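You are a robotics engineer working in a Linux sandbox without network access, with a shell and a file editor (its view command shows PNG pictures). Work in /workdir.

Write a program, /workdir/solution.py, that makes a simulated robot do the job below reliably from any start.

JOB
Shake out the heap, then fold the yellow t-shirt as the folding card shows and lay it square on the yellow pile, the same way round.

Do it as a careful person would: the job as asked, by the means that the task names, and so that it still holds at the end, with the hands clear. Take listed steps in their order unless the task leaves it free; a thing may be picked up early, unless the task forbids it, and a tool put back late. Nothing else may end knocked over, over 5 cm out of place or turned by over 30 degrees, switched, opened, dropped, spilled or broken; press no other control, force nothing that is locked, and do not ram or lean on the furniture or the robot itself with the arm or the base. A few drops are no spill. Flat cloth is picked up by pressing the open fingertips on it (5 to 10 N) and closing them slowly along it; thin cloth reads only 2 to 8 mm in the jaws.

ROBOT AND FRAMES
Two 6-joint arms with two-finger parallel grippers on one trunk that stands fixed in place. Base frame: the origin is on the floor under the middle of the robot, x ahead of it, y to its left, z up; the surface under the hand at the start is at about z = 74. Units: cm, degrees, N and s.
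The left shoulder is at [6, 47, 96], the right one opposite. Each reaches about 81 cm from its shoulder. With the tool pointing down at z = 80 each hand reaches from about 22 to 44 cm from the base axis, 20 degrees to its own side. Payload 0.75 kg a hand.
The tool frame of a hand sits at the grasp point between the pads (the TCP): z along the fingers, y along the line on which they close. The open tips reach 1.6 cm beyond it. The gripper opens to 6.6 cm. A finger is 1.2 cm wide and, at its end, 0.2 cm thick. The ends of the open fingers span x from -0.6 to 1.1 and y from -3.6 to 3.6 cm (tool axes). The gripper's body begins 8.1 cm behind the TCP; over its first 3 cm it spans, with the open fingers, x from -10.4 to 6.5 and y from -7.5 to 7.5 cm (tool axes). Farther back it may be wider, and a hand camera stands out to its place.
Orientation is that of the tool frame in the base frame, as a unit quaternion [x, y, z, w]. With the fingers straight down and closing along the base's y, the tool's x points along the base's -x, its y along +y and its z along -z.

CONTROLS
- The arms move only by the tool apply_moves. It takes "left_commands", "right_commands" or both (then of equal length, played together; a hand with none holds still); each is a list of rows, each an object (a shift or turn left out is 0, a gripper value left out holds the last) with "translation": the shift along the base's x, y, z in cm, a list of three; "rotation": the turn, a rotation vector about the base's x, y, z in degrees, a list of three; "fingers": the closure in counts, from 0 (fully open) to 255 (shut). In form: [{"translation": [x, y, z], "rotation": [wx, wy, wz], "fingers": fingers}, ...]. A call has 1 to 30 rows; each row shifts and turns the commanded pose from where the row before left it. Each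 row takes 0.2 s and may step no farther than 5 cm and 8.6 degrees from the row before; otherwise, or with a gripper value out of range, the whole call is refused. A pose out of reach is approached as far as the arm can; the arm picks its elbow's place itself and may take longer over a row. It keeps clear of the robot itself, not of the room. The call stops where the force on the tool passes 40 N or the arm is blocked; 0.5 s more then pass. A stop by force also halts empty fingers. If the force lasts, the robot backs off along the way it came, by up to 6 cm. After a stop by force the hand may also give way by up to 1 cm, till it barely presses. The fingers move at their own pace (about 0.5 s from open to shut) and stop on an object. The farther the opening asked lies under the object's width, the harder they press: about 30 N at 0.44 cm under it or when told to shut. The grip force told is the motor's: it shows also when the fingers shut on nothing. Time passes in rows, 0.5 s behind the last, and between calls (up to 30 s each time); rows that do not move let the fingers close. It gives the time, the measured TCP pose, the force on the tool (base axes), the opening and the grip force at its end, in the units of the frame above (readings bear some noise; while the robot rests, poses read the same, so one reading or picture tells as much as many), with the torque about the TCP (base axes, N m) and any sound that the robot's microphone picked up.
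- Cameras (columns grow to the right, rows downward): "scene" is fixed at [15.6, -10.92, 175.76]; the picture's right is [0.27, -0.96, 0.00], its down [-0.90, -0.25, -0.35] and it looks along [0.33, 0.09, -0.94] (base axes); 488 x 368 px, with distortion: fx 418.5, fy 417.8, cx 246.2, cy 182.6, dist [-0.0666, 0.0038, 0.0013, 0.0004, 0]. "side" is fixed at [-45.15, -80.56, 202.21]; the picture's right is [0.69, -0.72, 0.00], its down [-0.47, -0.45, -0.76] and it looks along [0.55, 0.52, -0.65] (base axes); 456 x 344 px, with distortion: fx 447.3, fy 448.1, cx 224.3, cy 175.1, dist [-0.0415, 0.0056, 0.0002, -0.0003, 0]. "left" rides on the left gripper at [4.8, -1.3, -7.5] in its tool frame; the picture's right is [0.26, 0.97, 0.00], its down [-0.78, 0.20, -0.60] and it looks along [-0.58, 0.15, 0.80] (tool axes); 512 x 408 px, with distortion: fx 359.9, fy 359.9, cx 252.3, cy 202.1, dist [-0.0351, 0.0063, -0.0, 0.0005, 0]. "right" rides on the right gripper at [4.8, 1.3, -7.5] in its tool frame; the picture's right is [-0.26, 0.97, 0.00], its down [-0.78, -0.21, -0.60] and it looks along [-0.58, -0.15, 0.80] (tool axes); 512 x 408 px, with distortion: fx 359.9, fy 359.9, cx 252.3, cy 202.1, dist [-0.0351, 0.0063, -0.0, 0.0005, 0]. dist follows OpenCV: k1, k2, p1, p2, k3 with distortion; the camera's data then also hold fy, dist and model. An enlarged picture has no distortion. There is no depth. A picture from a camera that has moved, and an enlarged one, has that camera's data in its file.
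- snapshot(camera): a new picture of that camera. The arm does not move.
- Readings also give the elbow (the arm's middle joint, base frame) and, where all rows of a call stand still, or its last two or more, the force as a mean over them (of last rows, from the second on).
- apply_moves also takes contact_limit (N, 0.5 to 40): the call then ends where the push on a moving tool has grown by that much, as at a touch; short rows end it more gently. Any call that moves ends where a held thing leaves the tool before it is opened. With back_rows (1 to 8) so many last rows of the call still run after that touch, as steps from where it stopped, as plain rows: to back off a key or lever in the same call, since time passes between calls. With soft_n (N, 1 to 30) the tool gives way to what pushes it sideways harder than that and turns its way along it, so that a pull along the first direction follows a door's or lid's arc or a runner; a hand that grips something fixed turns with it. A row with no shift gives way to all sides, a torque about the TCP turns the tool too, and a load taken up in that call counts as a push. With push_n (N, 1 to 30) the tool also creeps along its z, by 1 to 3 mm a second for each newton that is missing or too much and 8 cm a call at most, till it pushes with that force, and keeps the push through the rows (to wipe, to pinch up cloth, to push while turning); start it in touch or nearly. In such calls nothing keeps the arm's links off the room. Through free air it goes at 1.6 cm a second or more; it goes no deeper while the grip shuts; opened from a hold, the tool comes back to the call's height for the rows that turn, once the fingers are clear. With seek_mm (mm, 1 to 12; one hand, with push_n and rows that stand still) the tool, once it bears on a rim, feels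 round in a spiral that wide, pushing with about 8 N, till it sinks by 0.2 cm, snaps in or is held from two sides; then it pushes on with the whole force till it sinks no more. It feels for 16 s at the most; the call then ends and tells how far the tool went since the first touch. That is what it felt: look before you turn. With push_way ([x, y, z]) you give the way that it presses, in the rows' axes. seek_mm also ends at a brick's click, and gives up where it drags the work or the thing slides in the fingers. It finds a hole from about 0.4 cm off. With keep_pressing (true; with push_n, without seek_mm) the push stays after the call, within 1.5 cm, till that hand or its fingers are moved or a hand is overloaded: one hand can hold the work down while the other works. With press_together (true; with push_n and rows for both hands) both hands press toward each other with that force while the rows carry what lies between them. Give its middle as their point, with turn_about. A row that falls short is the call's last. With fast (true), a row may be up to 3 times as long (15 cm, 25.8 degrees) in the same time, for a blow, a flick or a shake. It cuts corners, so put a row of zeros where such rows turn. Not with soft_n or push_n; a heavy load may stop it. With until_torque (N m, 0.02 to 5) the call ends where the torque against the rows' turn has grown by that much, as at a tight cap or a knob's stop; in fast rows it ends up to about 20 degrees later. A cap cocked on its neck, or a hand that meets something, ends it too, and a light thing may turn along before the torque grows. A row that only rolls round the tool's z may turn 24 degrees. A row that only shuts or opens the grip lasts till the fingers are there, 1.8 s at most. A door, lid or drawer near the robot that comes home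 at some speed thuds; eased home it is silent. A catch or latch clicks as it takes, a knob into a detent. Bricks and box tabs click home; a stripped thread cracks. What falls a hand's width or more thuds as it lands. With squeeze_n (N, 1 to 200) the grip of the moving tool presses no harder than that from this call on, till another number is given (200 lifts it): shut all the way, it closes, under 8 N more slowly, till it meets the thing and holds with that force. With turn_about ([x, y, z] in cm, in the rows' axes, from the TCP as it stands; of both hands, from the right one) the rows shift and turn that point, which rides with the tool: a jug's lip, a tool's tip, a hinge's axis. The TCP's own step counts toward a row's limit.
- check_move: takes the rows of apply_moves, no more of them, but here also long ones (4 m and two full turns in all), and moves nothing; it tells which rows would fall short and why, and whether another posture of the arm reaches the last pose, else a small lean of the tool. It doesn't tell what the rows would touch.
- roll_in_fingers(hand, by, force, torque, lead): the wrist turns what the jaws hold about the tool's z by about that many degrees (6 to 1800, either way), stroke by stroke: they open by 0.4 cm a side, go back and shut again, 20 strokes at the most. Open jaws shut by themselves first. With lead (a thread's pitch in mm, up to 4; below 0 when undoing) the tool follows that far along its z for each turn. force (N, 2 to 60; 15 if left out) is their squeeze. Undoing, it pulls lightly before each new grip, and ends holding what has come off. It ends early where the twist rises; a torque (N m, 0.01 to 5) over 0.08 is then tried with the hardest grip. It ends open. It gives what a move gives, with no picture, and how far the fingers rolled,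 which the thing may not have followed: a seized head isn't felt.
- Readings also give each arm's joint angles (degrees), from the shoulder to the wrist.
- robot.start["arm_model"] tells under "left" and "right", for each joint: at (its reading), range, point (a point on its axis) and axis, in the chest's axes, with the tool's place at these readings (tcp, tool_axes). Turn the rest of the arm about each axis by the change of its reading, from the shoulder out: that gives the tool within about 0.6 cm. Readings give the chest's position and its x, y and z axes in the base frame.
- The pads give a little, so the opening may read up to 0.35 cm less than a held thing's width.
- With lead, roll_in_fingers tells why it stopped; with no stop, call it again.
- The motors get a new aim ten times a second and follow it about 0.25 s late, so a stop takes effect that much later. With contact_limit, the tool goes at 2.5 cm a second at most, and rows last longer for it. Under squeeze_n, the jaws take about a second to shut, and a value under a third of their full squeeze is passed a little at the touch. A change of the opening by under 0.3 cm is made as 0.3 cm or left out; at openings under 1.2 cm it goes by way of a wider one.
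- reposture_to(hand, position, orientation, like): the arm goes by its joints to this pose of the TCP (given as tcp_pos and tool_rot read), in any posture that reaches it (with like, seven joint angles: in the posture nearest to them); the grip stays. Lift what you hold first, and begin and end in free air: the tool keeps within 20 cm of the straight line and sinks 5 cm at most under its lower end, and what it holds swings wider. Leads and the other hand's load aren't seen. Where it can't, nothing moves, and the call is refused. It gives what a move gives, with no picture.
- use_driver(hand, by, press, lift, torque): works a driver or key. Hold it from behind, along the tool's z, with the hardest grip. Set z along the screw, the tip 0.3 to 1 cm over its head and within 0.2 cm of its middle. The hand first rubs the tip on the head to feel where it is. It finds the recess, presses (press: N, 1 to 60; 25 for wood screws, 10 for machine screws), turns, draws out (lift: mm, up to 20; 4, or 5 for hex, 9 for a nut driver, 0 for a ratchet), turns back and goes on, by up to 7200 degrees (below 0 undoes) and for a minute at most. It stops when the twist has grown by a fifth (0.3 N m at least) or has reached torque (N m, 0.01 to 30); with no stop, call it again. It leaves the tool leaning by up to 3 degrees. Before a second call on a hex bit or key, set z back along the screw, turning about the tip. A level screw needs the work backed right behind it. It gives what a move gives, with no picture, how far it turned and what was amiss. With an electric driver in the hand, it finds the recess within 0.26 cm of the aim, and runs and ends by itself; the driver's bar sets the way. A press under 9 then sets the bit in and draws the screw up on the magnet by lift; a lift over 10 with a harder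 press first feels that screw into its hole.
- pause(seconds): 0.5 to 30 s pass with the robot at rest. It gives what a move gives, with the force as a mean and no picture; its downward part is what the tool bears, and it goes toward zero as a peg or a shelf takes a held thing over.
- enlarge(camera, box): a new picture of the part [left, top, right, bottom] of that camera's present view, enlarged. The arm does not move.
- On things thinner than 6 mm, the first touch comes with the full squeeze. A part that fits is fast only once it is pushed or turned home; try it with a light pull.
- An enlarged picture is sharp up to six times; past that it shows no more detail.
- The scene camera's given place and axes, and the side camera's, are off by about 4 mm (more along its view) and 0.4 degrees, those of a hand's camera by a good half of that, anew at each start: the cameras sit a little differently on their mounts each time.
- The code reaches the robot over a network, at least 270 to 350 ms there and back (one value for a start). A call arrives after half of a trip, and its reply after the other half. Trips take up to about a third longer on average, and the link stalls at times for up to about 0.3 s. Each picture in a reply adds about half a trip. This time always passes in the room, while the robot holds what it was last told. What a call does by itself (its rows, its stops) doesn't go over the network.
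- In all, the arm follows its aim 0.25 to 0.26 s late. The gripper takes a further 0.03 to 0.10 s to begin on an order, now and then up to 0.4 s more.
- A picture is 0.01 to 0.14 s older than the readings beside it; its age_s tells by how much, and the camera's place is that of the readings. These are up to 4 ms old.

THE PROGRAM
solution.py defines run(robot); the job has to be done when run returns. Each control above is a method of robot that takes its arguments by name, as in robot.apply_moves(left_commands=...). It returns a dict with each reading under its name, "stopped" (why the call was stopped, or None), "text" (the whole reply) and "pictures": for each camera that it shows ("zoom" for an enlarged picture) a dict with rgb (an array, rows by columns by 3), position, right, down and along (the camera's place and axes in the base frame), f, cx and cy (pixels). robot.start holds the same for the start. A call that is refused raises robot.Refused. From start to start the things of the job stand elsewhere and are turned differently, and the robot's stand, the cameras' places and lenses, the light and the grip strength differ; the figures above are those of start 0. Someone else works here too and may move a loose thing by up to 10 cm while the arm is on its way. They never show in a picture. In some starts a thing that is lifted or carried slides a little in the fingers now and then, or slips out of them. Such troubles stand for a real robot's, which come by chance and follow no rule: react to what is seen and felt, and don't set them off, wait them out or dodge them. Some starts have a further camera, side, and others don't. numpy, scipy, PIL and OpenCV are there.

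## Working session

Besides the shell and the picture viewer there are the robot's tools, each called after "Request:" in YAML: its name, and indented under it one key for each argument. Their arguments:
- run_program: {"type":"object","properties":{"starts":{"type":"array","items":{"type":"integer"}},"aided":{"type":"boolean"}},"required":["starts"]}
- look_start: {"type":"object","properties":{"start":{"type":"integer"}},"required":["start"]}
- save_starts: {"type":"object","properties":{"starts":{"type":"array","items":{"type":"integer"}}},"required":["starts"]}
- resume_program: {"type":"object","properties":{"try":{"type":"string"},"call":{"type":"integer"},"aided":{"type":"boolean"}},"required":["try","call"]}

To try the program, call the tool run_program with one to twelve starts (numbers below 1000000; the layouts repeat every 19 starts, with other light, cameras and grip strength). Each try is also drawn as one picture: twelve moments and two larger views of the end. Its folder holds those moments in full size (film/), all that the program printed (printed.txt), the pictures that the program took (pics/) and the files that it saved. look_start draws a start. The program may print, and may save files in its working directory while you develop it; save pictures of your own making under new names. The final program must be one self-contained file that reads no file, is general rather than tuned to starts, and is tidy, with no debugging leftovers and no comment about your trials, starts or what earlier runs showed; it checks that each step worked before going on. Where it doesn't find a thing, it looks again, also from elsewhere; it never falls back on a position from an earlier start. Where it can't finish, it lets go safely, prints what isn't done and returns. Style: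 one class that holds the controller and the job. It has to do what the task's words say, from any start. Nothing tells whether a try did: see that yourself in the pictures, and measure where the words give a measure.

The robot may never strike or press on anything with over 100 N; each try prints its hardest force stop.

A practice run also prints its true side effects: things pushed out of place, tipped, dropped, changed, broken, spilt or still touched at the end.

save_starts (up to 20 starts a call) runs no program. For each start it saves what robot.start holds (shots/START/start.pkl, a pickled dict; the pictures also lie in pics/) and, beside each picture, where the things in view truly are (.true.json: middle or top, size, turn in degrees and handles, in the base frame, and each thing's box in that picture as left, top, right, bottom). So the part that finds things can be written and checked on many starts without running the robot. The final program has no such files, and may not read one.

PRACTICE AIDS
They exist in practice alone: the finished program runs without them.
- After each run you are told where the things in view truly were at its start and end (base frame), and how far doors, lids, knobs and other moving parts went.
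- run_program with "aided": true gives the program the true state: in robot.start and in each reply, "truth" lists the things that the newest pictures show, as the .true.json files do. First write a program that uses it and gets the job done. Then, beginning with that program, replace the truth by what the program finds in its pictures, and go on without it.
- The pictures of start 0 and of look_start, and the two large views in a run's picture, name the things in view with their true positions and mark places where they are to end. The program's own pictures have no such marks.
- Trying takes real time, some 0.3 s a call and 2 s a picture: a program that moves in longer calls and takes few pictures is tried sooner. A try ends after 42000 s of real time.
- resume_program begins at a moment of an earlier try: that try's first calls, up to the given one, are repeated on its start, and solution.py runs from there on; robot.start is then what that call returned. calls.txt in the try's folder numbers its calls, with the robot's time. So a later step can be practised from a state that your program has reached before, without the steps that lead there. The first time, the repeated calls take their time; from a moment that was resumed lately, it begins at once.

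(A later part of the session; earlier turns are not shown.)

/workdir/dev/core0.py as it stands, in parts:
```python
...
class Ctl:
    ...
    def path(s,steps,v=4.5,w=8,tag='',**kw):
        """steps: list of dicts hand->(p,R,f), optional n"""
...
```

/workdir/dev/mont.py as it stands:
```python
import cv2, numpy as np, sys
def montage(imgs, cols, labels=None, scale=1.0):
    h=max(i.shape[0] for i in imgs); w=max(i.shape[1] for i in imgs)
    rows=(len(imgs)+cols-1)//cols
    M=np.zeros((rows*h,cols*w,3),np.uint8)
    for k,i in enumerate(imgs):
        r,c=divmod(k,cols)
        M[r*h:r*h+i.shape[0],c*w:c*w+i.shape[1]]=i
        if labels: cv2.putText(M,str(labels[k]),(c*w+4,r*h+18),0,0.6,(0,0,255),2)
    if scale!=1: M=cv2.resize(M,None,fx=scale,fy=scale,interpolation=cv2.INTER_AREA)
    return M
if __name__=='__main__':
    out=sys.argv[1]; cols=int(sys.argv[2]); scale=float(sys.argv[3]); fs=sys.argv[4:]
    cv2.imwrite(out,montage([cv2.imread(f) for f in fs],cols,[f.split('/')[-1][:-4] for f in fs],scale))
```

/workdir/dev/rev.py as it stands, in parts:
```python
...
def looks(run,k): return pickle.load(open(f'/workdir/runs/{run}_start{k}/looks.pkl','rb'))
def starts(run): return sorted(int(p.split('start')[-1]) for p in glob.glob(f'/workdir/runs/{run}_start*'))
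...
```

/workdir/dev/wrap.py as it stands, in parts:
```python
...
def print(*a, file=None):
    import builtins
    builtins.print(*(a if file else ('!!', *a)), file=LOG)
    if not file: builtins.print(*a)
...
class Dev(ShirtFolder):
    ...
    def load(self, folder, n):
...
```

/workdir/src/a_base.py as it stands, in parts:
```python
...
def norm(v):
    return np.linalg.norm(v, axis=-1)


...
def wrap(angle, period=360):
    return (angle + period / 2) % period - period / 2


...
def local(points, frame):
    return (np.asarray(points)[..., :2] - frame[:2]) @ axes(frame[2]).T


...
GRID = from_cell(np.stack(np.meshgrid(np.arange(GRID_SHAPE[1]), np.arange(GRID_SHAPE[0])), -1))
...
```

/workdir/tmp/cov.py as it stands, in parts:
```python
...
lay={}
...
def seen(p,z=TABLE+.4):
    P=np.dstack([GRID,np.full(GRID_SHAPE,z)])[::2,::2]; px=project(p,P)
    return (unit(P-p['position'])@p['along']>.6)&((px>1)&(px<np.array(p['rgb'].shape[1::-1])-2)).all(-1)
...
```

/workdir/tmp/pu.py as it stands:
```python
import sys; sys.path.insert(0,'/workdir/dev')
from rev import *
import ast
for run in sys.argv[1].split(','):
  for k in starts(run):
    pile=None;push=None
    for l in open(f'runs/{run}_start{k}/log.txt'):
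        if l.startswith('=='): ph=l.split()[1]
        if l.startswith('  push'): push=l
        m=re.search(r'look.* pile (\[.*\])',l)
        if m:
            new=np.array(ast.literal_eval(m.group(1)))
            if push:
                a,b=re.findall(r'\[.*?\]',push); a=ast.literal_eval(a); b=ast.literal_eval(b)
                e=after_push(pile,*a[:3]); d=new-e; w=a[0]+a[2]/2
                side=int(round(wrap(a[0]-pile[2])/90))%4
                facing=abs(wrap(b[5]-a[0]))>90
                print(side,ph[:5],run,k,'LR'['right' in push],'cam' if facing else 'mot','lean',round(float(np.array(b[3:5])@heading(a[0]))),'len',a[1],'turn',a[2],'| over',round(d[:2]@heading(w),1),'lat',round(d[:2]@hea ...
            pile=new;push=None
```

View /workdir/tmp/a.png

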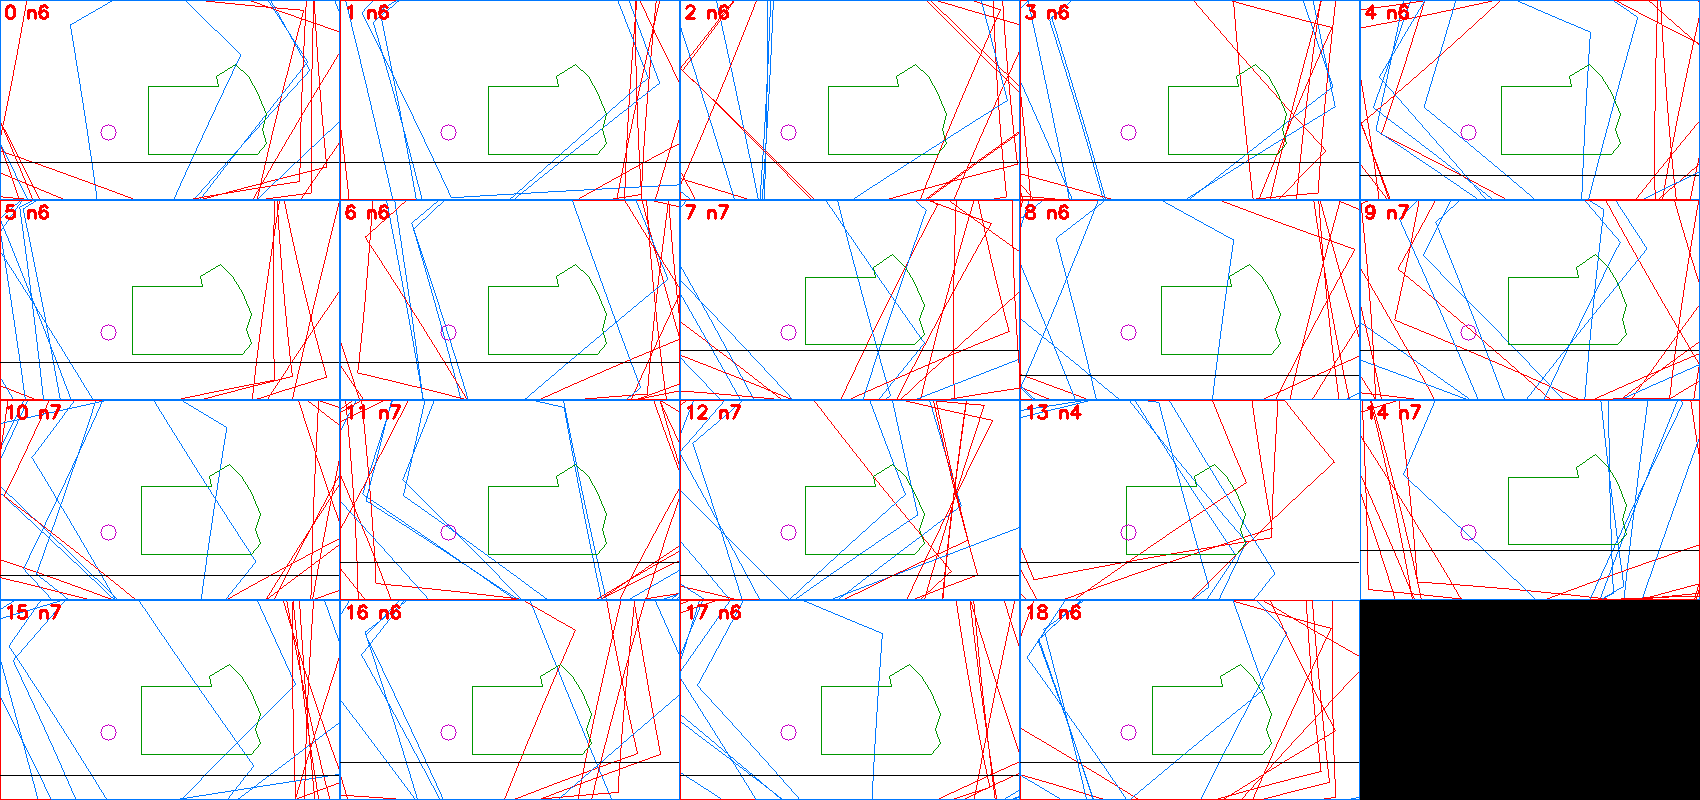

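```bash
cd /workdir && cat > tmp/cov2.py <<'EOF'
exec(open('/workdir/tmp/cov.py').read().split('ims={')[0])
G=GRID[::2,::2]
for d in sorted(glob.glob('shots/*'),key=lambda d:int(d.split('/')[1])):
    k=int(d.split('/')[1]); st=pickle.load(open(d+'/start.pkl','rb')); l=k%19; e,b=lay[l]
    if l==13: continue
    P=st['pictures']; a=seen(P['scene']); s=seen(P['side']); out=[]
    for m in (a,a|s):
        r=max(G[~m&(G[...,0]>e+4)&(G[...,0]<54)&(G[...,1]<-10)][:,1].max(initial=-65),b+3.9); out.append(round(max(min(r+53,12),r+49.5,6),1))
    zone=(abs(G-(36,22))<(5,6)).all(-1); pv=[round(seen(P[c],80.6)[zone].mean(),2) for c in('scene','side')]
    zone=(abs(G-(e+6,10))<(4,6)).all(-1); hv=[round(m[zone].mean(),2) for m in(a,a|s)]
    if out[0]>17 or pv[0]<1 or hv[0]<1: print(k,l,'hem',out,'print',pv,'near hem',hv)
EOF
python tmp/cov2.py | sed 's/np.float64//g'
```

```text
7 7 hem [(38.5), 15.8] print [(1.0), (1.0)] near hem [(1.0), (1.0)]
9 9 hem [6, 6] print [(0.99), (1.0)] near hem [(1.0), (1.0)]
85 9 hem [6, 6] print [(0.28), (1.0)] near hem [(0.98), (1.0)]
202 12 hem [(32.1), (28.1)] print [(1.0), (1.0)] near hem [(1.0), (1.0)]
212 3 hem [(25.7), (22.9)] print [(1.0), (1.0)] near hem [(1.0), (1.0)]
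263 16 hem [(39.3), 12] print [(1.0), (1.0)] near hem [(1.0), (1.0)]
272 6 hem [6, 6] print [(0.99), (1.0)] near hem [(1.0), (1.0)]
278 12 hem [(19.7), 15.8] print [(1.0), (1.0)] near hem [(1.0), (1.0)]
```

```bash
cd /workdir && awk '/== stack/{f=1} f{print} /== shake_out/{if(f)exit}' runs/047_start94/log.txt | sed 's/left joints allow.*//; s/right joints allow.*//; s/ q \[.*//; s/T \[\[.*pile/pile/' | cut -c1-200 | grep -v TRUTH | head -120 | grep -v '^     [lr]' ; ls runs/047_start94/z_*png runs/047_start87/z_*png | tr '\n' ' '; cat tmp/st.py
```

```text
== stack call 125 wall 2788 t 267.0
  ends [-10.6, 13.8] sides [-9.5, 10.6]
  pinch {'left': [35.9, -9.4, 74.0, 25.5, -10.3, -41.1], 'right': [47.9, -7.8, 74.0, -5.9, 7.1, 52.1]} [6.4, 6.4]
[126] stack 11r wall 2799 t 271.6  
[127] stack 13r push wall 2900 t 275.6  
  widths [0.4, 0.66] {'left': [-0.1, -0.9], 'right': [0.7, -0.1]} gap 13.0
[128] stack 3r wall 2964 t 277.6  
[129] stack 6r push wall 3038 t 279.9  
[130] stack 6r wall 3105 t 282.0  
[131] stack 8r wall 3188 t 284.9  
  ends [-10.6, 13.8] sides [-9.5, 10.6]
  pinch {'left': [35.9, -9.0, 74.0, 32.7, -16.6, -37.9]} [6.4]
[132] stack 11r wall 3286 t 288.3  
[133] stack 13r push wall 3476 t 291.7  
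  widths [0.8] {'left': [-0.1, -1.0]} gap 13.0
  ends [-10.6, 13.8] sides [-9.5, 10.6]
[134] stack 30r wall 3665 t 299.2  
[135] stack 17r wall 3753 t 303.5  
  at hang {'left': [6.8, -12.4, 98.8], 'right': [-9.0, -11.6, 97.9]} [0.62, 0.58]
[138] stack 4r wall 3800 t 306.2  
[139] stack 1r wall 3818 t 307.3  
[140] stack 9r wall 3871 t 310.0  
[141] stack 5r wall 3914 t 312.0  
  at laid {'left': [7.3, 5.6, 81.8], 'right': [-9.7, 5.1, 82.9]} [0.6, 0.58]
  look v17_stack 144 pile [40.1, 27.0, -34.5]
  spot False corners [[-16.0, -11.8], [-10.5, 5.7], [9.5, 7.7], [4.6, -12.1]]
[145] stack 6r wall 4015 t 316.8  
[146] stack 11r wall 4029 t 320.0  
  look v18_stack 149 pile [40.1, 27.0, -34.5]
  print 0.0 None
[150] stack 16r wall 4039 t 326.3  
[151] stack 10r wall 4062 t 329.2  
[152] stack 6r wall 4065 t 331.5  
[153] stack 11r wall 4089 t 334.6  
[154] stack 6r wall 4092 t 336.8  
[155] stack 11r wall 4131 t 339.9  
[156] stack 14r wall 4140 t 343.7  
  look v19_stack 159 pile [40.1, 27.0, -34.5]
  print 0.0 None
  look v20_stack 160 pile [40.1, 27.0, -34.5]
  spot False corners [[-15.9, -12.6], [-9.8, 11.0], [10.1, 9.1], [5.6, -11.7]]
!! EXPECT the shirt does not lie square on the pile
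!! A step went wrong: the shirt does not lie square on the pile.
[161] start 6r wall 4149 t 348.5  
[162] start 2r wall 4150 t 349.8  
[163] start 6r wall 4153 t 352.1  
[164] start 2r wall 4155 t 353.3  
[165] start 6r wall 4158 t 355.4  
[166] start 2r wall 4159 t 356.8  
[167] start 6r wall 4162 t 358.8  
[168] start 2r wall 4164 t 360.2  
## attempt 1
== clear_pile call 168 wall 4164 t 360.2
  look v21_clear_pile 169 pile [40.1, 27.0, -34.5]
  pinch {'left': [38.4, 28.1, 78.1, 0.0, 0.0, -30.2]} [4.5]
[170] clear_pile 8r wall 4168 t 363.5  
[171] clear_pile 6r push wall 4216 t 367.0  
  widths [0.36] {'left': [-0.0, -0.3]} gap 99.6
[172] clear_pile 6r wall 4251 t 369.1  
== lay_aside call 172 wall 4251 t 369.1
[173] lay_aside 21r wall 4332 t 374.2  
[174] lay_aside 6r wall 4367 t 376.9  
[175] lay_aside 7r wall 4371 t 379.5  
  look v22_clear_pile 176 pile [40.1, 27.0, -35.0]
== return_pile call 176 wall 4373 t 379.5
  push [55.0, 11.0, -8.0, 0.0] left [30.9, 16.7, 75.1, 6.9, 9.8, -125.0]
[177] return_pile 13r wall 4377 t 384.1  
[178] return_pile 13r wall 4384 t 387.6  
[179] return_pile 12r wall 4388 t 390.9  
  look v23_return_pile 180 pile [47.4, 34.7, -45.5]
runs/047_start87/z_brush166_scene.png runs/047_start87/z_brush166_side.png runs/047_start87/z_end178_scene.png runs/047_start87/z_end178_side.png runs/047_start87/z_far120_scene.png runs/047_start87/z_hang145_scene.png runs/047_start87/z_hang145_side.png runs/047_start87/z_hem130_scene.png runs/047_start87/z_laid151_scene.png runs/047_start87/z_laid151_side.png runs/047_start87/z_near111_scene.png runs/047_start87/z_stack156_scene.png runs/047_start87/z_stack156_side.png runs/047_start94/z_brush156_scene.png runs/047_start94/z_brush156_side.png runs/047_start94/z_far110_scene.png runs/047_start94/z_hang135_scene.png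 runs/047_start94/z_hang135_side.png runs/047_start94/z_hem120_scene.png runs/047_start94/z_laid141_scene.png runs/047_start94/z_laid141_side.png runs/047_start94/z_near101_scene.png runs/047_start94/z_stack146_scene.png runs/047_start94/z_stack146_side.png import sys; sys.path.insert(0,'/workdir/dev')
from rev import *
run=sys.argv[1]; tags=sys.argv[2].split(','); ims=[];lab=[]; S=int(os.environ.get('S',260))
for k in map(int,sys.argv[3:]):
    for tag in tags:
        t,cam=tag.split(':') if ':' in tag else (tag,'scene')
        fs=sorted(glob.glob(f'/workdir/runs/{run}_start{k}/z_{t}*_{cam}.png'),key=lambda f:int(re.search(r'(\d+)_\w+.png',f).group(1)) if re.search(r'(\d+)_\w+.png',f) else 0)
        im=cv2.imread(fs[-1]) if fs else np.zeros((S,S,3),np.uint8)
        s=S/max(im.shape[:2]); im=cv2.resize(im,None,fx=s,fy=s,interpolation=cv2.INTER_AREA); o=np.zeros((S,S,3),np.uint8); o[:im.shape[0],:im.shape[1]]=im[:S,:S]
        ims.append(o); lab.append(f'{k} {tag}')
cv2.imwrite('/workdir/tmp/a.png',montage(ims,len(tags),lab,1))
```

```bash
cd /workdir && awk '/== fetch_pile/,/== stack/' runs/047_start94/log.txt | sed 's/left joints allow.*//; s/right joints allow.*//; s/ q \[.*//; s/T \[\[.*pile/pile/' | cut -c1-200; grep -B22 -A4 'passed its limit' runs/047_start94/log.txt | head -30 | sed 's/left joints allow.*//; s/right joints allow.*//; s/ q \[.*//' | cut -c1-200; S=310 python tmp/st.py 047 hem,hang,hang:side,laid,stack,brush 94 87 48
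```

```text
== fetch_pile call 121 wall 2771 t 257.0
  push [227.0, 11.0, 12.0, 24.0] left [54.0, 47.1, 75.1, -8.2, -8.8, 47.0]
[122] fetch_pile 8r wall 2775 t 261.2  
     l [53.8, 46.8, 76.2, -7.8, -8.2, 46.9] err [-0.2, -0.2, 0.1] F [0.2, -0.3, 0.1] w 6.56
[123] fetch_pile 14r wall 2784 t 264.9  
     l [43.8, 38.9, 74.7, -6.5, -9.2, 59.6] err [-0.6, -0.2, -0.2] F [-1.9, 0.5, 0.0] w 6.56
[124] fetch_pile 6r wall 2787 t 267.0  
     l [20.6, 61.4, 103.8, 0.2, -0.8, 47.5] err [0.6, -0.6, -0.2] F [-0.3, 0.4, -1.3] w 6.56
  look v16_fetch_pile 125 pile [40.1, 27.0, -34.5]
== stack call 125 wall 2788 t 267.0
[245] turn_over 6r wall 6348 t 586.0  
     l [56.2, 26.0, 85.4, -0.5, -4.1, 15.2] err [-1.2, -1.4, -1.3] F [-0.3, 0.1, -1.9] w 3.18
[246] turn_over 6r wall 6375 t 588.2  
     l [19.9, 59.9, 104.3, -0.3, -1.4, 46.1] err [-0.1, -2.1, 0.3] F [0.0, 0.3, -1.2] w 3.18
  pinch {'left': [57.2, 22.1, 74.0, 1.3, -4.8, 15.1]} [4.4]
[247] turn_over 9r wall 6412 t 591.0  
     l [56.5, 24.9, 77.7, 2.3, -4.1, 15.3] err [-0.1, 0.7, 1.6] F [-3.3, 0.6, 13.8] w 4.44
[248] turn_over 13r push wall 6471 t 594.5  
     l [57.7, 23.0, 77.6, 2.4, -3.9, 15.8] err [0.3, 2.1, 4.9] F [-4.6, 5.6, 8.5] w 0.0
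!! EXPECT a hand did not get where it was sent
[249] turn_over 6r push wall 6499 t 596.6  
     l [57.7, 23.0, 77.6, 2.2, -3.8, 15.9] err [0.0, -0.0, 0.1] F [-2.2, 3.9, 6.3] w 0.0
  widths [0.0] {'left': [0.5, 0.8]} gap 42.1
[250] turn_over 2r wall 6515 t 597.8  
     l [56.7, 23.3, 77.6, 2.1, -4.2, 14.9] err [-0.5, -1.8, 0.0] F [5.9, -3.0, 2.5] w 0.0
[251] turn_over 6r push wall 6544 t 600.2  
     l [56.7, 24.2, 77.8, 1.9, -4.7, 14.4] err [-0.9, -2.7, 0.7] F [0.4, -3.2, 5.4] w 4.38
[252] turn_over 6r wall 6576 t 602.5  
     l [56.3, 26.0, 85.5, 0.0, -3.3, 14.5] err [-1.0, -1.2, -1.2] F [1.2, 0.9, -0.9] w 3.18
[253] turn_over 6r wall 6600 t 604.6  
     l [19.9, 60.7, 104.9, -0.5, -1.5, 46.7] err [-0.1, -1.2, 0.9] F [-1.0, 0.1, -0.8] w 3.18
  pinch {'left': [57.3, 21.7, 74.0, 1.5, -4.8, 17.8]} [4.8]
[254] turn_over 9r wall 6634 t 607.7 stopped in row 9 (left hand): the force on the tool passed its limit at 40 N (the readings are from after the stop); the commanded pose is now the measured one 
     l [56.1, 23.9, 77.9, 2.2, -3.8, 17.6] err [-0.5, -0.1, 1.8] F [0.5, -0.7, 1.5] w 4.76
!! EXPECT a move was stopped (stopped in row 9 (left hand): the force on the tool passed its limit at 40 N (the readings are from after the stop); the commanded pose is now the measured one)
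!! A step went wrong: a move was stopped (stopped in row 9 (left hand): the force on the tool passed its limit at 40 N (the readings are from after the stop); the commanded pose is now the measured on
[255] start 6r wall 6664 t 610.0  
     l [55.7, 24.0, 86.4, 1.1, -3.3, 17.0] err [-0.2, -0.2, -1.0] F [-0.2, -0.2, -1.5] w 3.16
[256] start 6r wall 6689 t 612.2  
     l [20.6, 61.5, 105.2, 0.7, -0.9, 46.9] err [0.6, -0.5, 1.2] F [-1.0, 0.5, -0.9] w 3.16
```

View /workdir/tmp/a.png

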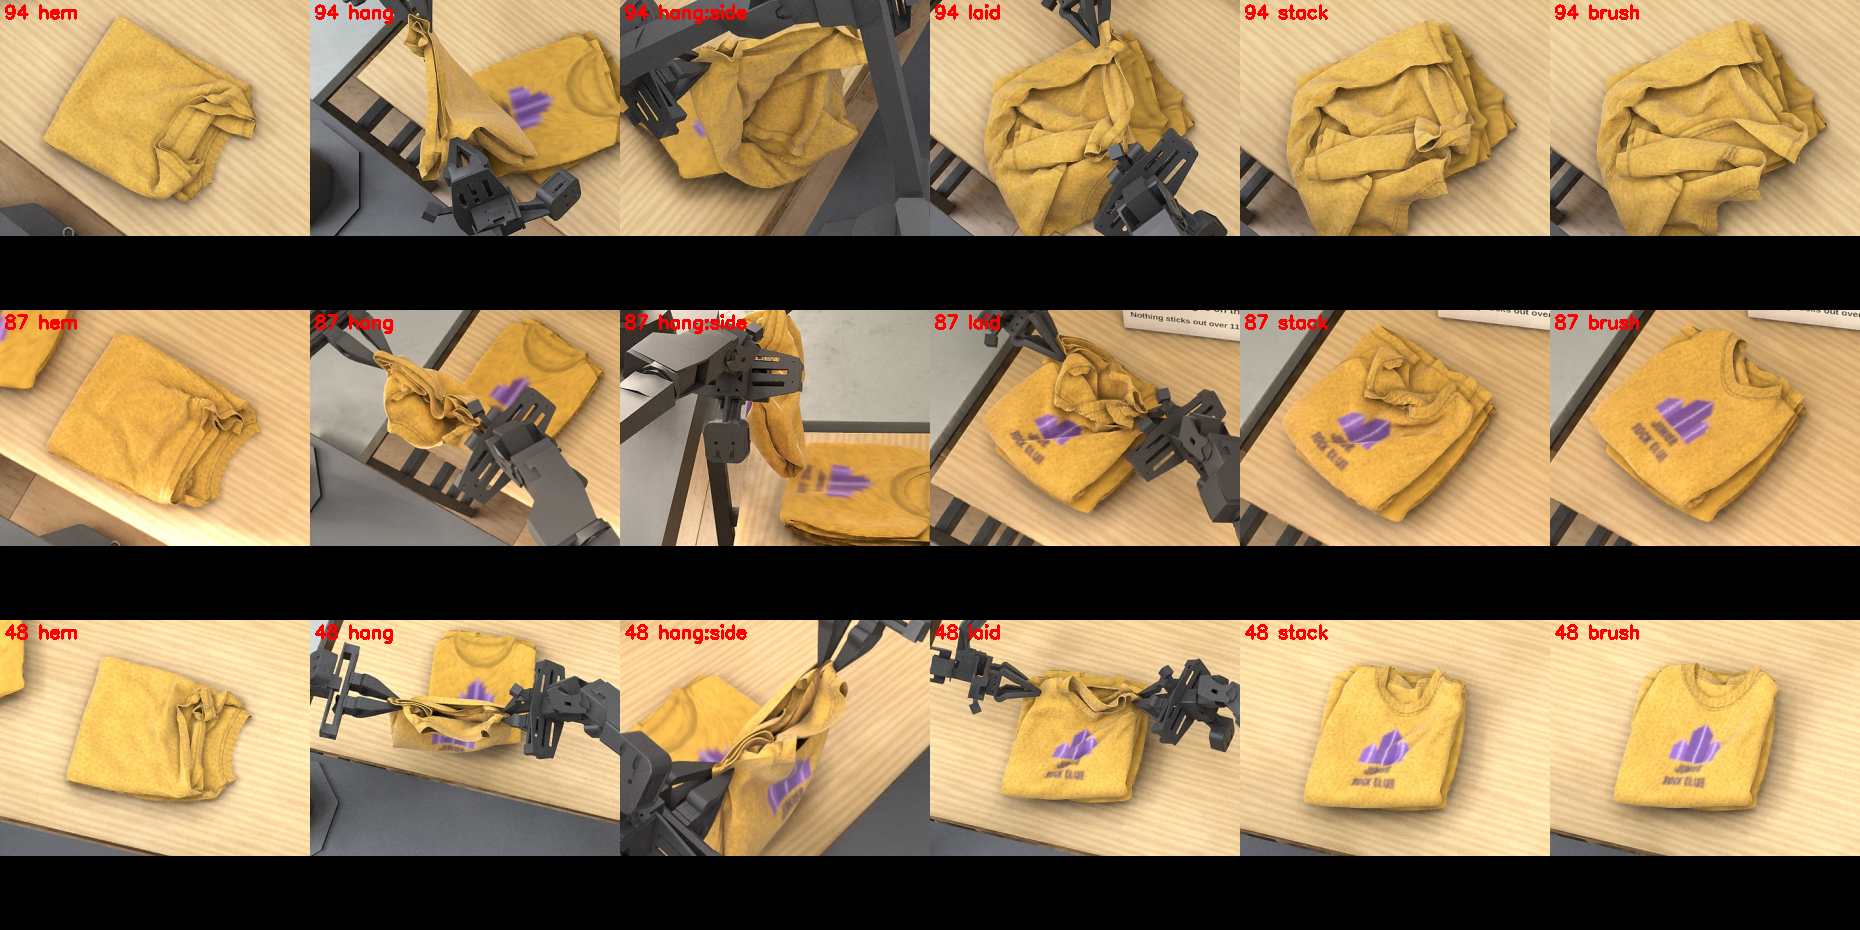

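```bash
cd /workdir && BOX=72,15,50,-40 PX=3 COLS=7 python dev/rev.py 047 'v1[4-6]|v2|v3|v4' 94; grep -h '^  push' -A12 runs/047_start*/log.txt | grep -v '^\[\|^     ' | grep 'push \|look' | sed 's/T \[\[.*pile/pile/' >/dev/null; python tmp/pu.py 047 2>&1 | cut -c1-200 | tail -50
```

```text
25
2 fetch 047 48 L cam lean -8 len 9.5 turn -16.0 | over -0.2 lat 1.5 dturn 9.0 start x 62.5
3 fetch 047 48 L cam lean 12 len 6.5 turn -12.0 | over 0.2 lat 0.4 dturn 2.5 start x 37.8
1 retur 047 48 L cam lean 8 len 6.5 turn 8.0 | over 0.4 lat 1.1 dturn 3.0 start x 44.3
0 retur 047 48 L cam lean 4 len 9.5 turn 4.0 | over -9.5 lat 0.0 dturn -4.0 start x 22.6
1 make_ 047 52 L cam lean 0 len 5.0 turn 0.0 | over 0.3 lat 0.9 dturn 4.0 start x 47.7
2 fetch 047 52 L cam lean -8 len 5.0 turn -12.0 | over -0.2 lat 0.5 dturn 6.5 start x 61.1
3 fetch 047 52 L cam lean 12 len 2.0 turn -4.0 | over -0.9 lat -0.3 dturn -1.0 start x 43.3
0 retur 047 52 L cam lean 4 len 5.0 turn 12.0 | over 1.1 lat -0.4 dturn -7.0 start x 23.9
3 retur 047 52 L cam lean 12 len 3.5 turn 0.0 | over -0.8 lat -0.1 dturn -4.0 start x 44.6
3 fetch 047 61 L cam lean 12 len 14.0 turn 0.0 | over -0.4 lat -0.8 dturn -7.5 start x 35.8
1 retur 047 61 L cam lean 12 len 14.0 turn 8.0 | over 0.2 lat -0.7 dturn -13.0 start x 37.8
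3 fetch 047 65 L cam lean 12 len 11.0 turn -16.0 | over -0.9 lat 0.6 dturn 2.0 start x 44.1
2 fetch 047 65 L cam lean -12 len 6.5 turn 0.0 | over -0.2 lat 0.6 dturn 3.5 start x 61.7
0 retur 047 65 L cam lean 4 len 6.5 turn -4.0 | over 0.2 lat 0.9 dturn 6.5 start x 23.7
1 retur 047 65 L cam lean 0 len 9.5 turn 8.0 | over 0.6 lat 1.0 dturn 4.0 start x 49.6
3 fetch 047 69 L cam lean 12 len 17.0 turn 0.0 | over -0.5 lat -0.1 dturn -1.0 start x 39.5
3 fetch 047 81 L cam lean 12 len 18.5 turn -16.0 | over -0.3 lat 0.1 dturn -2.5 start x 48.6
3 fetch 047 81 L cam lean 12 len 2.0 turn 4.0 | over -0.3 lat -0.1 dturn -1.0 start x 44.5
2 fetch 047 81 L cam lean -8 len 6.5 turn 12.0 | over 0.5 lat -0.5 dturn -2.0 start x 60.5
0 retur 047 81 L cam lean 4 len 6.5 turn -8.0 | over -6.6 lat -0.0 dturn 7.5 start x 21.7
1 make_ 047 85 L cam lean -16 len 6.5 turn 0.0 | over 0.0 lat 1.0 dturn 2.0 start x 51.9
2 fetch 047 85 L cam lean -16 len 8.0 turn -16.0 | over 0.0 lat 0.0 dturn 0.0 start x 64.5
3 fetch 047 85 L cam lean 12 len 3.5 turn 4.0 | over 0.0 lat 0.0 dturn 0.0 start x 39.0
1 make_ 047 85 L cam lean 12 len 2.0 turn 0.0 | over -0.0 lat 0.1 dturn 0.0 start x 39.4
1 make_ 047 87 L cam lean 4 len 3.5 turn 0.0 | over 0.5 lat 0.8 dturn 3.5 start x 47.1
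3 fetch 047 87 L cam lean 12 len 5.0 turn -16.0 | over 0.0 lat -0.1 dturn -3.0 start x 47.9
1 retur 047 87 L cam lean 0 len 5.0 turn 12.0 | over -0.0 lat 1.0 dturn -0.5 start x 47.7
3 retur 047 87 L cam lean 12 len 3.5 turn 4.0 | over 0.2 lat 0.6 dturn 6.5 start x 39.4
3 fetch 047 93 L cam lean 12 len 9.5 turn 8.0 | over -0.2 lat 0.3 dturn -0.5 start x 38.8
1 retur 047 93 L cam lean 12 len 9.5 turn -8.0 | over -0.4 lat 1.0 dturn 3.5 start x 34.8
3 fetch 047 94 L cam lean 12 len 11.0 turn 12.0 | over -0.4 lat -0.1 dturn -3.5 start x 54.0
1 retur 047 94 L cam lean 12 len 11.0 turn -8.0 | over -0.4 lat -0.8 dturn -2.5 start x 30.9
3 fetch 047 99 L cam lean 12 len 14.0 turn -4.0 | over 0.1 lat -0.7 dturn -7.5 start x 37.8
1 retur 047 99 L cam lean 12 len 14.0 turn 12.0 | over -0.3 lat -0.9 dturn -8.5 start x 38.5
```

View /workdir/tmp/a.png

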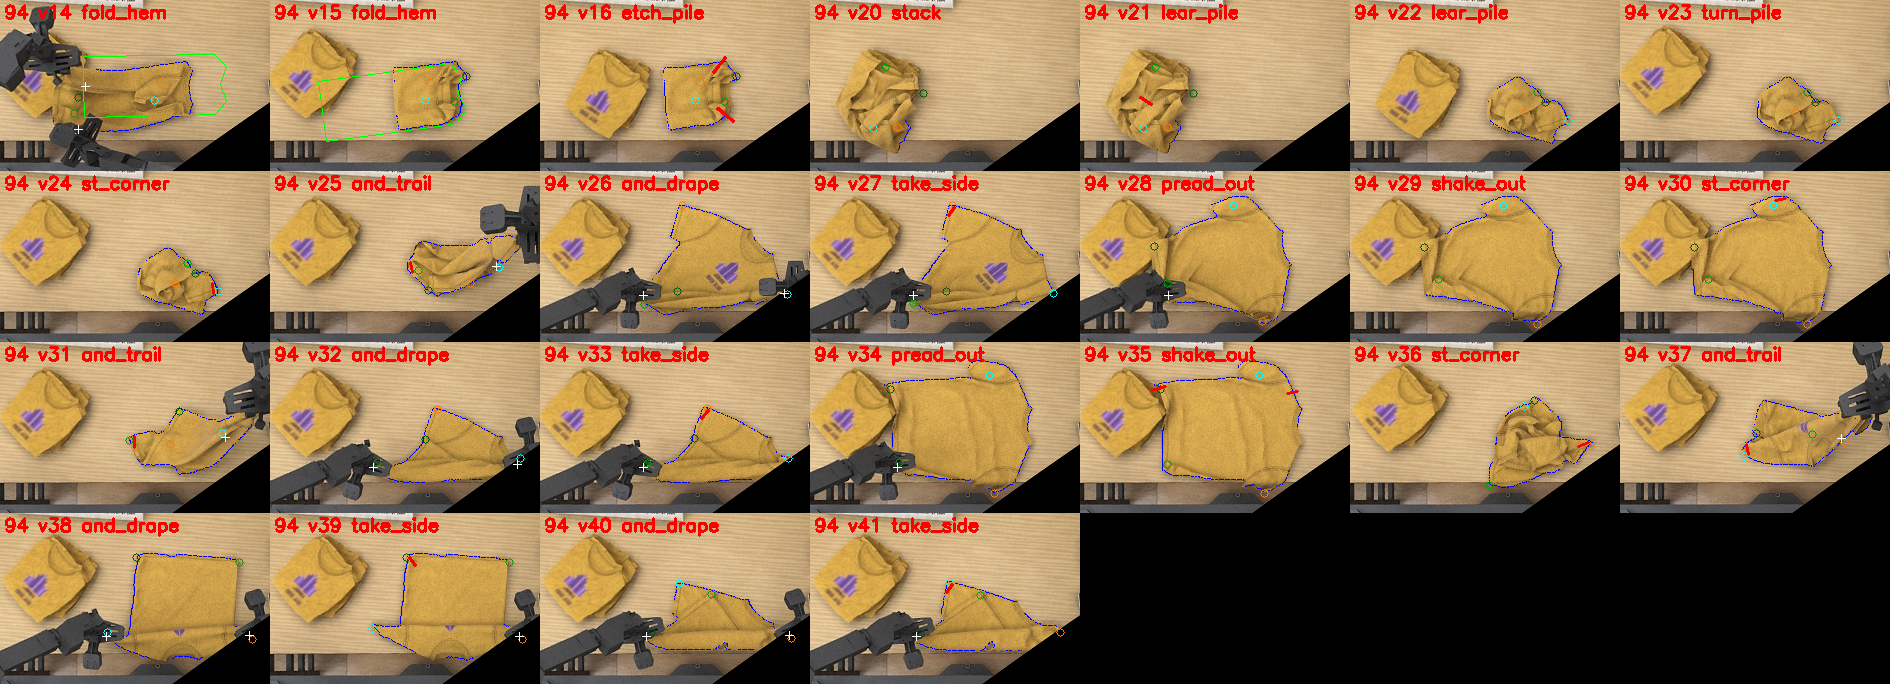

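```bash
cd /workdir && grep -h ' look \|plan \|side shift' runs/047_start94/log.txt | sed 's/T \[\[.*pile/pile/' | head -32; python - <<'EOF'
import sys; sys.path.insert(0,'/workdir/dev')
from rev import *
# did the pile move unasked anywhere?
for run in ('043','044','045','046','047'):
  for k in starts(run):
    prev=None
    try: LL=looks(run,k)
    except: continue
    for L in LL:
        ps=[t for t in (L['truth'] or []) if t['name']=='folded yellow t-shirt']
        if not ps: continue
        t=max(ps,key=lambda t:t['centre'][2]); 
        if t['centre'][2]<76: continue
        key=[k_ for k_ in t if 'turn' in k_ or 'yaw' in k_][0]
        p=np.r_[t['centre'][:2],t[key]]
        if prev is not None and not re.search('fetch|return|make_room|start',L['name']) and (norm(p[:2]-prev[:2])>.6 or abs(p[2]-prev[2])>2): print(run,k,L['name'],prev,p)
        prev=p
EOF
```

```text
  look v01_survey 2 pile [47.9, 33.2, -23.5]
  side shift None right -27.400000000000006
  look v02_take_first_corner 49 pile [47.9, 33.2, -23.5]
  look v03_hang_and_trail 55 pile [47.9, 33.2, -23.5]
  look v04_hang_and_drape 61 pile [47.9, 33.2, -23.5]
  look v05_take_side 65 pile [47.9, 33.2, -23.5]
  plan [45.3, -12.9, -90.0] [20.1, 69.6]
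  look v06_spread_out 74 pile [47.9, 33.2, -23.5]
  look v07_shake_out 77 pile [47.9, 33.2, -23.5]
  plan [45.3, -12.9, -90.0] [20.1, 69.6]
  look v08_turn_over 84 pile [47.9, 33.2, -23.5]
  look v09_turn_over 89 pile [47.9, 33.3, -22.5]
  plan [45.3, -12.9, -90.0] [20.1, 69.6]
  look v10_turn_over 96 pile [47.9, 33.3, -22.5]
  look v11_turn_over 101 pile [47.9, 33.3, -22.0]
  look v12_fold_far_side 106 pile [47.9, 33.3, -22.0]
  look v13_fold_far_side 110 pile [46.5, 35.3, -43.0]
  look v14_fold_hem 115 pile [46.5, 35.3, -43.0]
  look v15_fold_hem 120 pile [46.5, 35.4, -43.0]
  look v16_fetch_pile 125 pile [40.1, 27.0, -34.5]
  look v17_stack 144 pile [40.1, 27.0, -34.5]
  look v18_stack 149 pile [40.1, 27.0, -34.5]
  look v19_stack 159 pile [40.1, 27.0, -34.5]
  look v20_stack 160 pile [40.1, 27.0, -34.5]
  look v21_clear_pile 169 pile [40.1, 27.0, -34.5]
  look v22_clear_pile 176 pile [40.1, 27.0, -35.0]
  look v23_return_pile 180 pile [47.4, 34.7, -45.5]
  look v24_take_first_corner 181 pile [47.4, 34.7, -45.5]
  look v25_hang_and_trail 187 pile [47.4, 34.7, -45.5]
  look v26_hang_and_drape 193 pile [47.4, 34.7, -45.5]
  look v27_take_side 197 pile [47.4, 34.7, -45.5]
  plan [45.3, -12.9, -90.0] [20.1, 69.6]
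043 57 v25_hang_and_drape [ 40.5  24.6 -85. ] [ 40.4  24.  -84. ]
043 58 v09_turn_over [ 46.7  21.5 -80. ] [ 45.5  25.2 -77. ]
043 58 v27_hang_and_drape [ 45.5  25.2 -77. ] [ 35.8  23.5 -86. ]
043 63 v20_hang_and_drape [ 43.3  25.6 -87. ] [ 43.4  25.9 -91. ]
043 68 v09_turn_over [ 44.8  21.5 -81. ] [ 43.1  26.5 -76. ]
043 71 v09_turn_over [ 46.1  20.3 -83. ] [ 44.4  25.7 -77. ]
046 66 v09_turn_over [ 50.2  18.7 -83. ] [ 47.9  26.1 -78. ]
046 79 v12_hang_and_drape [ 40.7  22.7 -85. ] [ 40.2  24.6 -83. ]
046 84 v28_hang_and_drape [ 44.   32.8 -76. ] [ 43.4  33.9 -75. ]
046 87 v09_turn_over [ 44.8  21.5 -81. ] [ 43.5  25.4 -77. ]
046 90 v09_turn_over [ 46.1  20.3 -83. ] [ 44.   26.8 -77. ]
046 90 v21_hang_and_drape [ 44.   26.8 -77. ] [ 40.5  20.6 -91. ]
047 48 v18_stack [ 46.   30.7 -66. ] [ 39.1  20.  -82. ]
047 52 v09_turn_over [ 46.1  20.3 -83. ] [ 44.5  25.6 -78. ]
047 52 v29_stack [ 44.5  25.6 -78. ] [ 39.6  23.6 -89. ]
047 61 v19_stack [ 37.4  36.3 -85. ] [ 37.7  22.6 -92. ]
047 65 v18_stack [ 44.   32.8 -76. ] [ 39.4  22.2 -86. ]
047 69 v45_stack [ 39.4  39.2 -90. ] [ 39.3  22.6 -91. ]
047 81 v19_stack [ 46.2  42.4 -90. ] [ 36.6  24.3 -95. ]
047 85 v09_turn_over [ 50.2  18.7 -83. ] [ 48.   25.6 -77. ]
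047 85 v19_stack [ 48.   25.6 -77. ] [ 39.6  21.4 -92. ]
047 85 v33_turn_over [ 39.6  21.4 -92. ] [ 39.4  22.7 -91. ]
047 87 v09_turn_over [ 44.8  21.5 -81. ] [ 43.4  25.3 -77. ]
047 87 v18_stack [ 43.4  25.3 -77. ] [ 43.7  20.3 -96. ]
047 93 v17_stack [  38.4   34.9 -100. ] [ 37.6  25.5 -92. ]
047 94 v12_fold_far_side [  47.5   33.4 -113. ] [  46.2   35.1 -131. ]
047 94 v14_fold_hem [  46.2   35.1 -131. ] [  46.1   35.5 -134. ]
047 94 v17_stack [  46.1   35.5 -134. ] [  39.6   27.  -125. ]
047 94 v26_hang_and_drape [  39.6   27.  -125. ] [  47.1   34.8 -136. ]
047 94 v38_hang_and_drape [  47.1   34.8 -136. ] [  48.8   33.8 -137. ]
047 99 v17_stack [ 37.4  36.3 -85. ] [ 37.4  22.2 -96. ]
047 202 v17_turn_over [ 39.4  39.3 -90. ] [ 39.5  39.9 -91. ]
```

```bash
cd /workdir && cat tmp/so.py; grep -h 'ends \[' runs/047_start*/log.txt | uniq | tr '\n' ';'; python - <<'EOF'
import json
for t in json.load(open('/workdir/shots/0/pics/000_scene.true.json')):
    if 'yellow' in t['name']: print(t)
EOF
grep -h TRUTH runs/047_start{61,99,93}/log.txt | cut -c1-700
```

```text
"""Stack close-ups, turned square to the pile: python tmp/so.py RUN,RUN [z]"""
import sys; sys.path.insert(0,'/workdir/dev')
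from rev import *
ims=[];lab=[]; z=float(sys.argv[2]) if len(sys.argv)>2 else 79.6; px=int(os.environ.get('PX',11))
U,V=np.meshgrid(np.arange(16,-16,-1/px),np.arange(17,-17,-1/px))
def warp(p,pile,z):
    P=place(np.dstack([U,V]),pile); uv=project(p,np.dstack([P,np.full(U.shape,z)])).astype(np.float32)
    return cv2.remap(p['rgb'],uv[...,0],uv[...,1],cv2.INTER_CUBIC)[:,:,::-1].copy()
c=lambda q:np.round((np.array([16,17])-np.asarray(q,float))*px).astype(np.int32)
for run in sys.argv[1].split(','):
  for k in starts(run):
    LL=looks(run,k)
    for f in sorted(glob.glob(f'/workdir/runs/{run}_start{k}/z_stack*_scene.png')):
        n=int(re.search(r'stack(\d+)',f).group(1)); prev=[L for L in LL if L['call']<n and not L['name'].endswith('_stack')][-1]; L=[L for L in LL if L['call']>n][0]
        if L['T']['centre'][2]<78: continue
        pile=prev['pile']; o=warp(zpic(f),pile,z)
        cv2.polylines(o,[c(np.array([(1,1),(1,-1),(-1,-1),(-1,1)])*(10.4,12.2))],True,(0,255,0),1)
        for q in local(np.array(L['T']['corners']),pile): cv2.circle(o,tuple(c(q).tolist()),3,(0,0,255),1)
        if not ims:
            r=warp(pic(run,k,prev),pile,77.6); cv2.polylines(r,[c(np.array([(1,1),(1,-1),(-1,-1),(-1,1)])*(10.4,12.2))],True,(0,255,0),1); ims.append(r); lab.append('pile')
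        ims.append(o); lab.append(f"{run} {k} top {L['T']['top_z']}")
cv2.imwrite('/workdir/tmp/a.png',montage(ims,int(os.environ.get('COLS',5)),lab,1)); print(len(ims))
  ends [-12.0, 12.7] sides [-10.3, 10.5];  ends [-11.9, 12.7] sides [-10.3, 10.5];  ends [-12.3, 12.2] sides [-8.9, 10.8];  ends [-12.1, 12.4] sides [-8.4, 13.6];  ends [-12.1, 12.4] sides [-8.3, 13.6];  ends [-11.4, 12.7] sides [-9.9, 10.2];  ends [-12.4, 11.9] sides [-7.7, 12.7];  ends [-12.5, 11.9] sides [-7.7, 12.9];  ends [-11.4, 12.8] sides [-8.8, 10.9];  ends [-11.5, 12.2] sides [-8.6, 11.4];  ends [-11.5, 12.1] sides [-8.6, 11.4];  ends [-10.7, 12.7] sides [-8.8, 11.4];  ends [-12.8, 12.6] sides [-11.1, 9.3];  ends [-12.7, 12.6] sides [-11.1, 9.3];  ends [-11.5, 12.9] sides [-9.4, 10.1];  ends [-11.5, 12.9] sides [-9.4, 10.2];  ends [-10.6, 13.8] sides [-9.5, 10.5];  ends [-10.6, 13.8] sides [-9.5, 10.6];  ends [-12.0, 12.8] sides [-9.6, 11.7];  ends [-12.5, 12.8] sides [-9.7, 11.7];  TRUTH [{'name': 'yellow t-shirt', 'centre': [35.7, 21.3, 79.4], 'corners': [[25.5, 11.0, 78.3], [46.9, 10.3, 78.3], [48.6, 29.8, 78.3], [26.6, 32.7, 79.8]], 'top_z': 82.5, 'own_corners': [[47.3, 23.9, 78.8], [47.1, 13.1, 80.4], [34.3, 23.0, 78.7], [33.3, 17.4, 79.1]], 'lies_open': 0.27, 'neck': [47.0, 19.1, 78.8]}]
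  TRUTH [{'name': 'yellow t-shirt', 'centre': [35.8, 21.2, 79.4], 'corners': [[25.5, 11.0, 78.4], [46.9, 10.4, 77.7], [48.6, 29.8, 78.3], [26.7, 32.6, 80.1]], 'top_z': 82.0, 'own_corners': [[47.3, 23.9, 78.8], [47.2, 12.9, 79.9], [34.3, 22.9, 78.7], [33.4, 17.4, 79.1]], 'lies_open': 0.27, 'neck': [47.1, 19.2, 78.9]}]
  TRUTH [{'name': 'yellow t-shirt', 'centre': [36.4, 35.9, 79.4], 'corners': [[26.5, 46.6, 80.1], [26.8, 25.0, 78.5], [48.3, 26.0, 77.5], [48.5, 45.4, 78.3]], 'top_z': 82.0, 'own_corners': [[47.6, 39.5, 78.8], [48.4, 28.5, 79.8], [34.8, 37.6, 78.7], [34.3, 31.9, 79.1]], 'lies_open': 0.27, 'neck': [47.8, 34.8, 78.9]}, {'name': 'folded yellow t-shirt', 'centre': [38.2, 37.3, 77.1], 'size': [21.5, 24.4, 2.1], 'yaw': -88.0, 'tilt': 0, 'foot_top_z': [76.1, 78.1]}, {'name': 'folded yellow t-shirt', 'centre': [39.3, 36.6, 75.0], 'size': [21.5, 24.4, 2.1], 'yaw': -88.0, 'tilt': 0, 'foot_top_z': [73.8, 76.2]}]
  TRUTH [{'name': 'yellow t-shirt', 'centre': [35.4, 22.7, 79.5], 'corners': [[25.3, 15.0, 80.2], [43.7, 9.1, 79.2], [48.4, 29.8, 79.6], [27.5, 35.2, 80.1]], 'top_z': 82.6, 'own_corners': [[46.1, 23.4, 78.7], [44.8, 11.6, 79.5], [34.3, 22.6, 78.6], [35.0, 18.1, 79.6]], 'lies_open': 0.27, 'neck': [45.9, 18.4, 78.9]}]
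  TRUTH [{'name': 'yellow t-shirt', 'centre': [35.5, 22.7, 79.5], 'corners': [[25.3, 15.0, 80.2], [43.8, 9.0, 78.9], [48.4, 29.8, 79.5], [27.5, 35.2, 79.1]], 'top_z': 82.2, 'own_corners': [[46.1, 23.4, 78.7], [45.0, 11.6, 78.9], [34.3, 22.6, 78.6], [35.0, 18.1, 79.6]], 'lies_open': 0.27, 'neck': [45.9, 18.4, 78.9]}]
  TRUTH [{'name': 'yellow t-shirt', 'centre': [36.5, 36.3, 79.5], 'corners': [[27.7, 27.1, 80.2], [47.0, 24.8, 78.9], [48.3, 45.3, 79.5], [26.8, 47.4, 79.0]], 'top_z': 82.1, 'own_corners': [[46.9, 38.7, 78.7], [47.6, 27.0, 79.2], [35.4, 36.1, 78.6], [36.8, 31.7, 79.6]], 'lies_open': 0.27, 'neck': [47.5, 33.7, 78.9]}, {'name': 'folded yellow t-shirt', 'centre': [38.5, 36.1, 77.1], 'size': [21.5, 24.4, 2.1], 'yaw': -87.0, 'tilt': 0, 'foot_top_z': [76.1, 78.1]}, {'name': 'folded yellow t-shirt', 'centre': [39.5, 36.0, 75.0], 'size': [21.5, 24.4, 2.1], 'yaw': -89.0, 'tilt': 0, 'foot_top_z': [73.8, 76.2]}]
  TRUTH [{'name': 'yellow t-shirt', 'centre': [35.9, 26.0, 79.5], 'corners': [[25.1, 16.9, 78.9], [47.2, 15.8, 79.1], [48.7, 34.0, 78.7], [26.6, 37.0, 79.6]], 'top_z': 82.9, 'own_corners': [[46.9, 26.0, 79.2], [47.5, 21.2, 79.6], [37.6, 28.5, 79.0], [36.7, 20.9, 80.0]], 'lies_open': 0.26, 'neck': [43.4, 24.5, 81.0]}]
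  TRUTH [{'name': 'yellow t-shirt', 'centre': [36.1, 26.0, 79.4], 'corners': [[25.1, 16.9, 79.0], [47.2, 15.6, 78.8], [48.7, 34.0, 78.4], [26.7, 37.0, 79.7]], 'top_z': 81.7, 'own_corners': [[47.0, 26.0, 79.0], [47.6, 21.0, 79.5], [37.6, 28.6, 79.0], [36.7, 20.8, 80.0]], 'lies_open': 0.26, 'neck': [46.0, 24.9, 80.0]}]
  TRUTH [{'name': 'yellow t-shirt', 'centre': [36.3, 35.5, 79.4], 'corners': [[25.4, 26.2, 79.0], [47.5, 25.1, 78.8], [48.9, 43.5, 78.4], [26.8, 46.4, 79.7]], 'top_z': 81.6, 'own_corners': [[47.2, 35.5, 79.0], [47.8, 30.5, 79.5], [37.8, 38.0, 79.0], [36.9, 30.2, 80.0]], 'lies_open': 0.26, 'neck': [46.2, 34.4, 79.9]}, {'name': 'folded yellow t-shirt', 'centre': [37.8, 34.9, 77.1], 'size': [21.5, 24.4, 2.1], 'yaw': -92.0, 'tilt': 0, 'foot_top_z': [76.1, 78.1]}, {'name': 'folded yellow t-shirt', 'centre': [38.7, 34.3, 75.0], 'size': [21.5, 24.4, 2.1], 'yaw': -94.0, 'tilt': 0, 'foot_top_z': [73.8, 76.2]}]Traceback (most recent call last):
  File "<stdin>", line 3, in <module>
TypeError: string indices must be integers, not 'str'
```

```bash
cd /workdir && cat > tmp/pb.py <<'EOF'
import sys; sys.path.insert(0,'/workdir/dev')
from rev import *
D=[];E=[]
for run in ('041','042','043','044','045','046','047'):
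  for k in starts(run):
    try: LL=looks(run,k)
    except: continue
    for L in LL[:2]:
        ps=[t for t in (L['truth'] or []) if t['name']=='folded yellow t-shirt' and t['centre'][2]>76]
        if ps and L['pile'] is not None:
            t=ps[0]; D.append(np.r_[local(np.array(t['centre']),L['pile']),wrap(t['yaw']+90-L['pile'][2])])
            lo=[t for t in L['truth'] if t['name']=='folded yellow t-shirt' and t['centre'][2]<76]
            if lo: E.append(np.r_[local(np.array(lo[0]['centre']),L['pile']),wrap(lo[0]['yaw']+90-L['pile'][2])])
            break
print(len(D),np.mean(D,0),np.std(D,0)); print(np.mean(E,0),np.std(E,0))
EOF
python tmp/pb.py; sed -e 's/z_stack\*/z_brush*/; s/stack(\\d+)/brush(\\d+)/' -e 's/(10.4,12.2)/(10.75,12.2)/g' tmp/so.py > tmp/sb.py; PX=14 COLS=4 python tmp/sb.py 047 79.3
```

```text
17 [0.19940953 0.0168859  0.76470588] [0.49107758 0.58272714 1.46646481]
[ 0.5759139   1.03123642 -1.45454545] [0.53430595 0.55149019 1.61603535]
12
```

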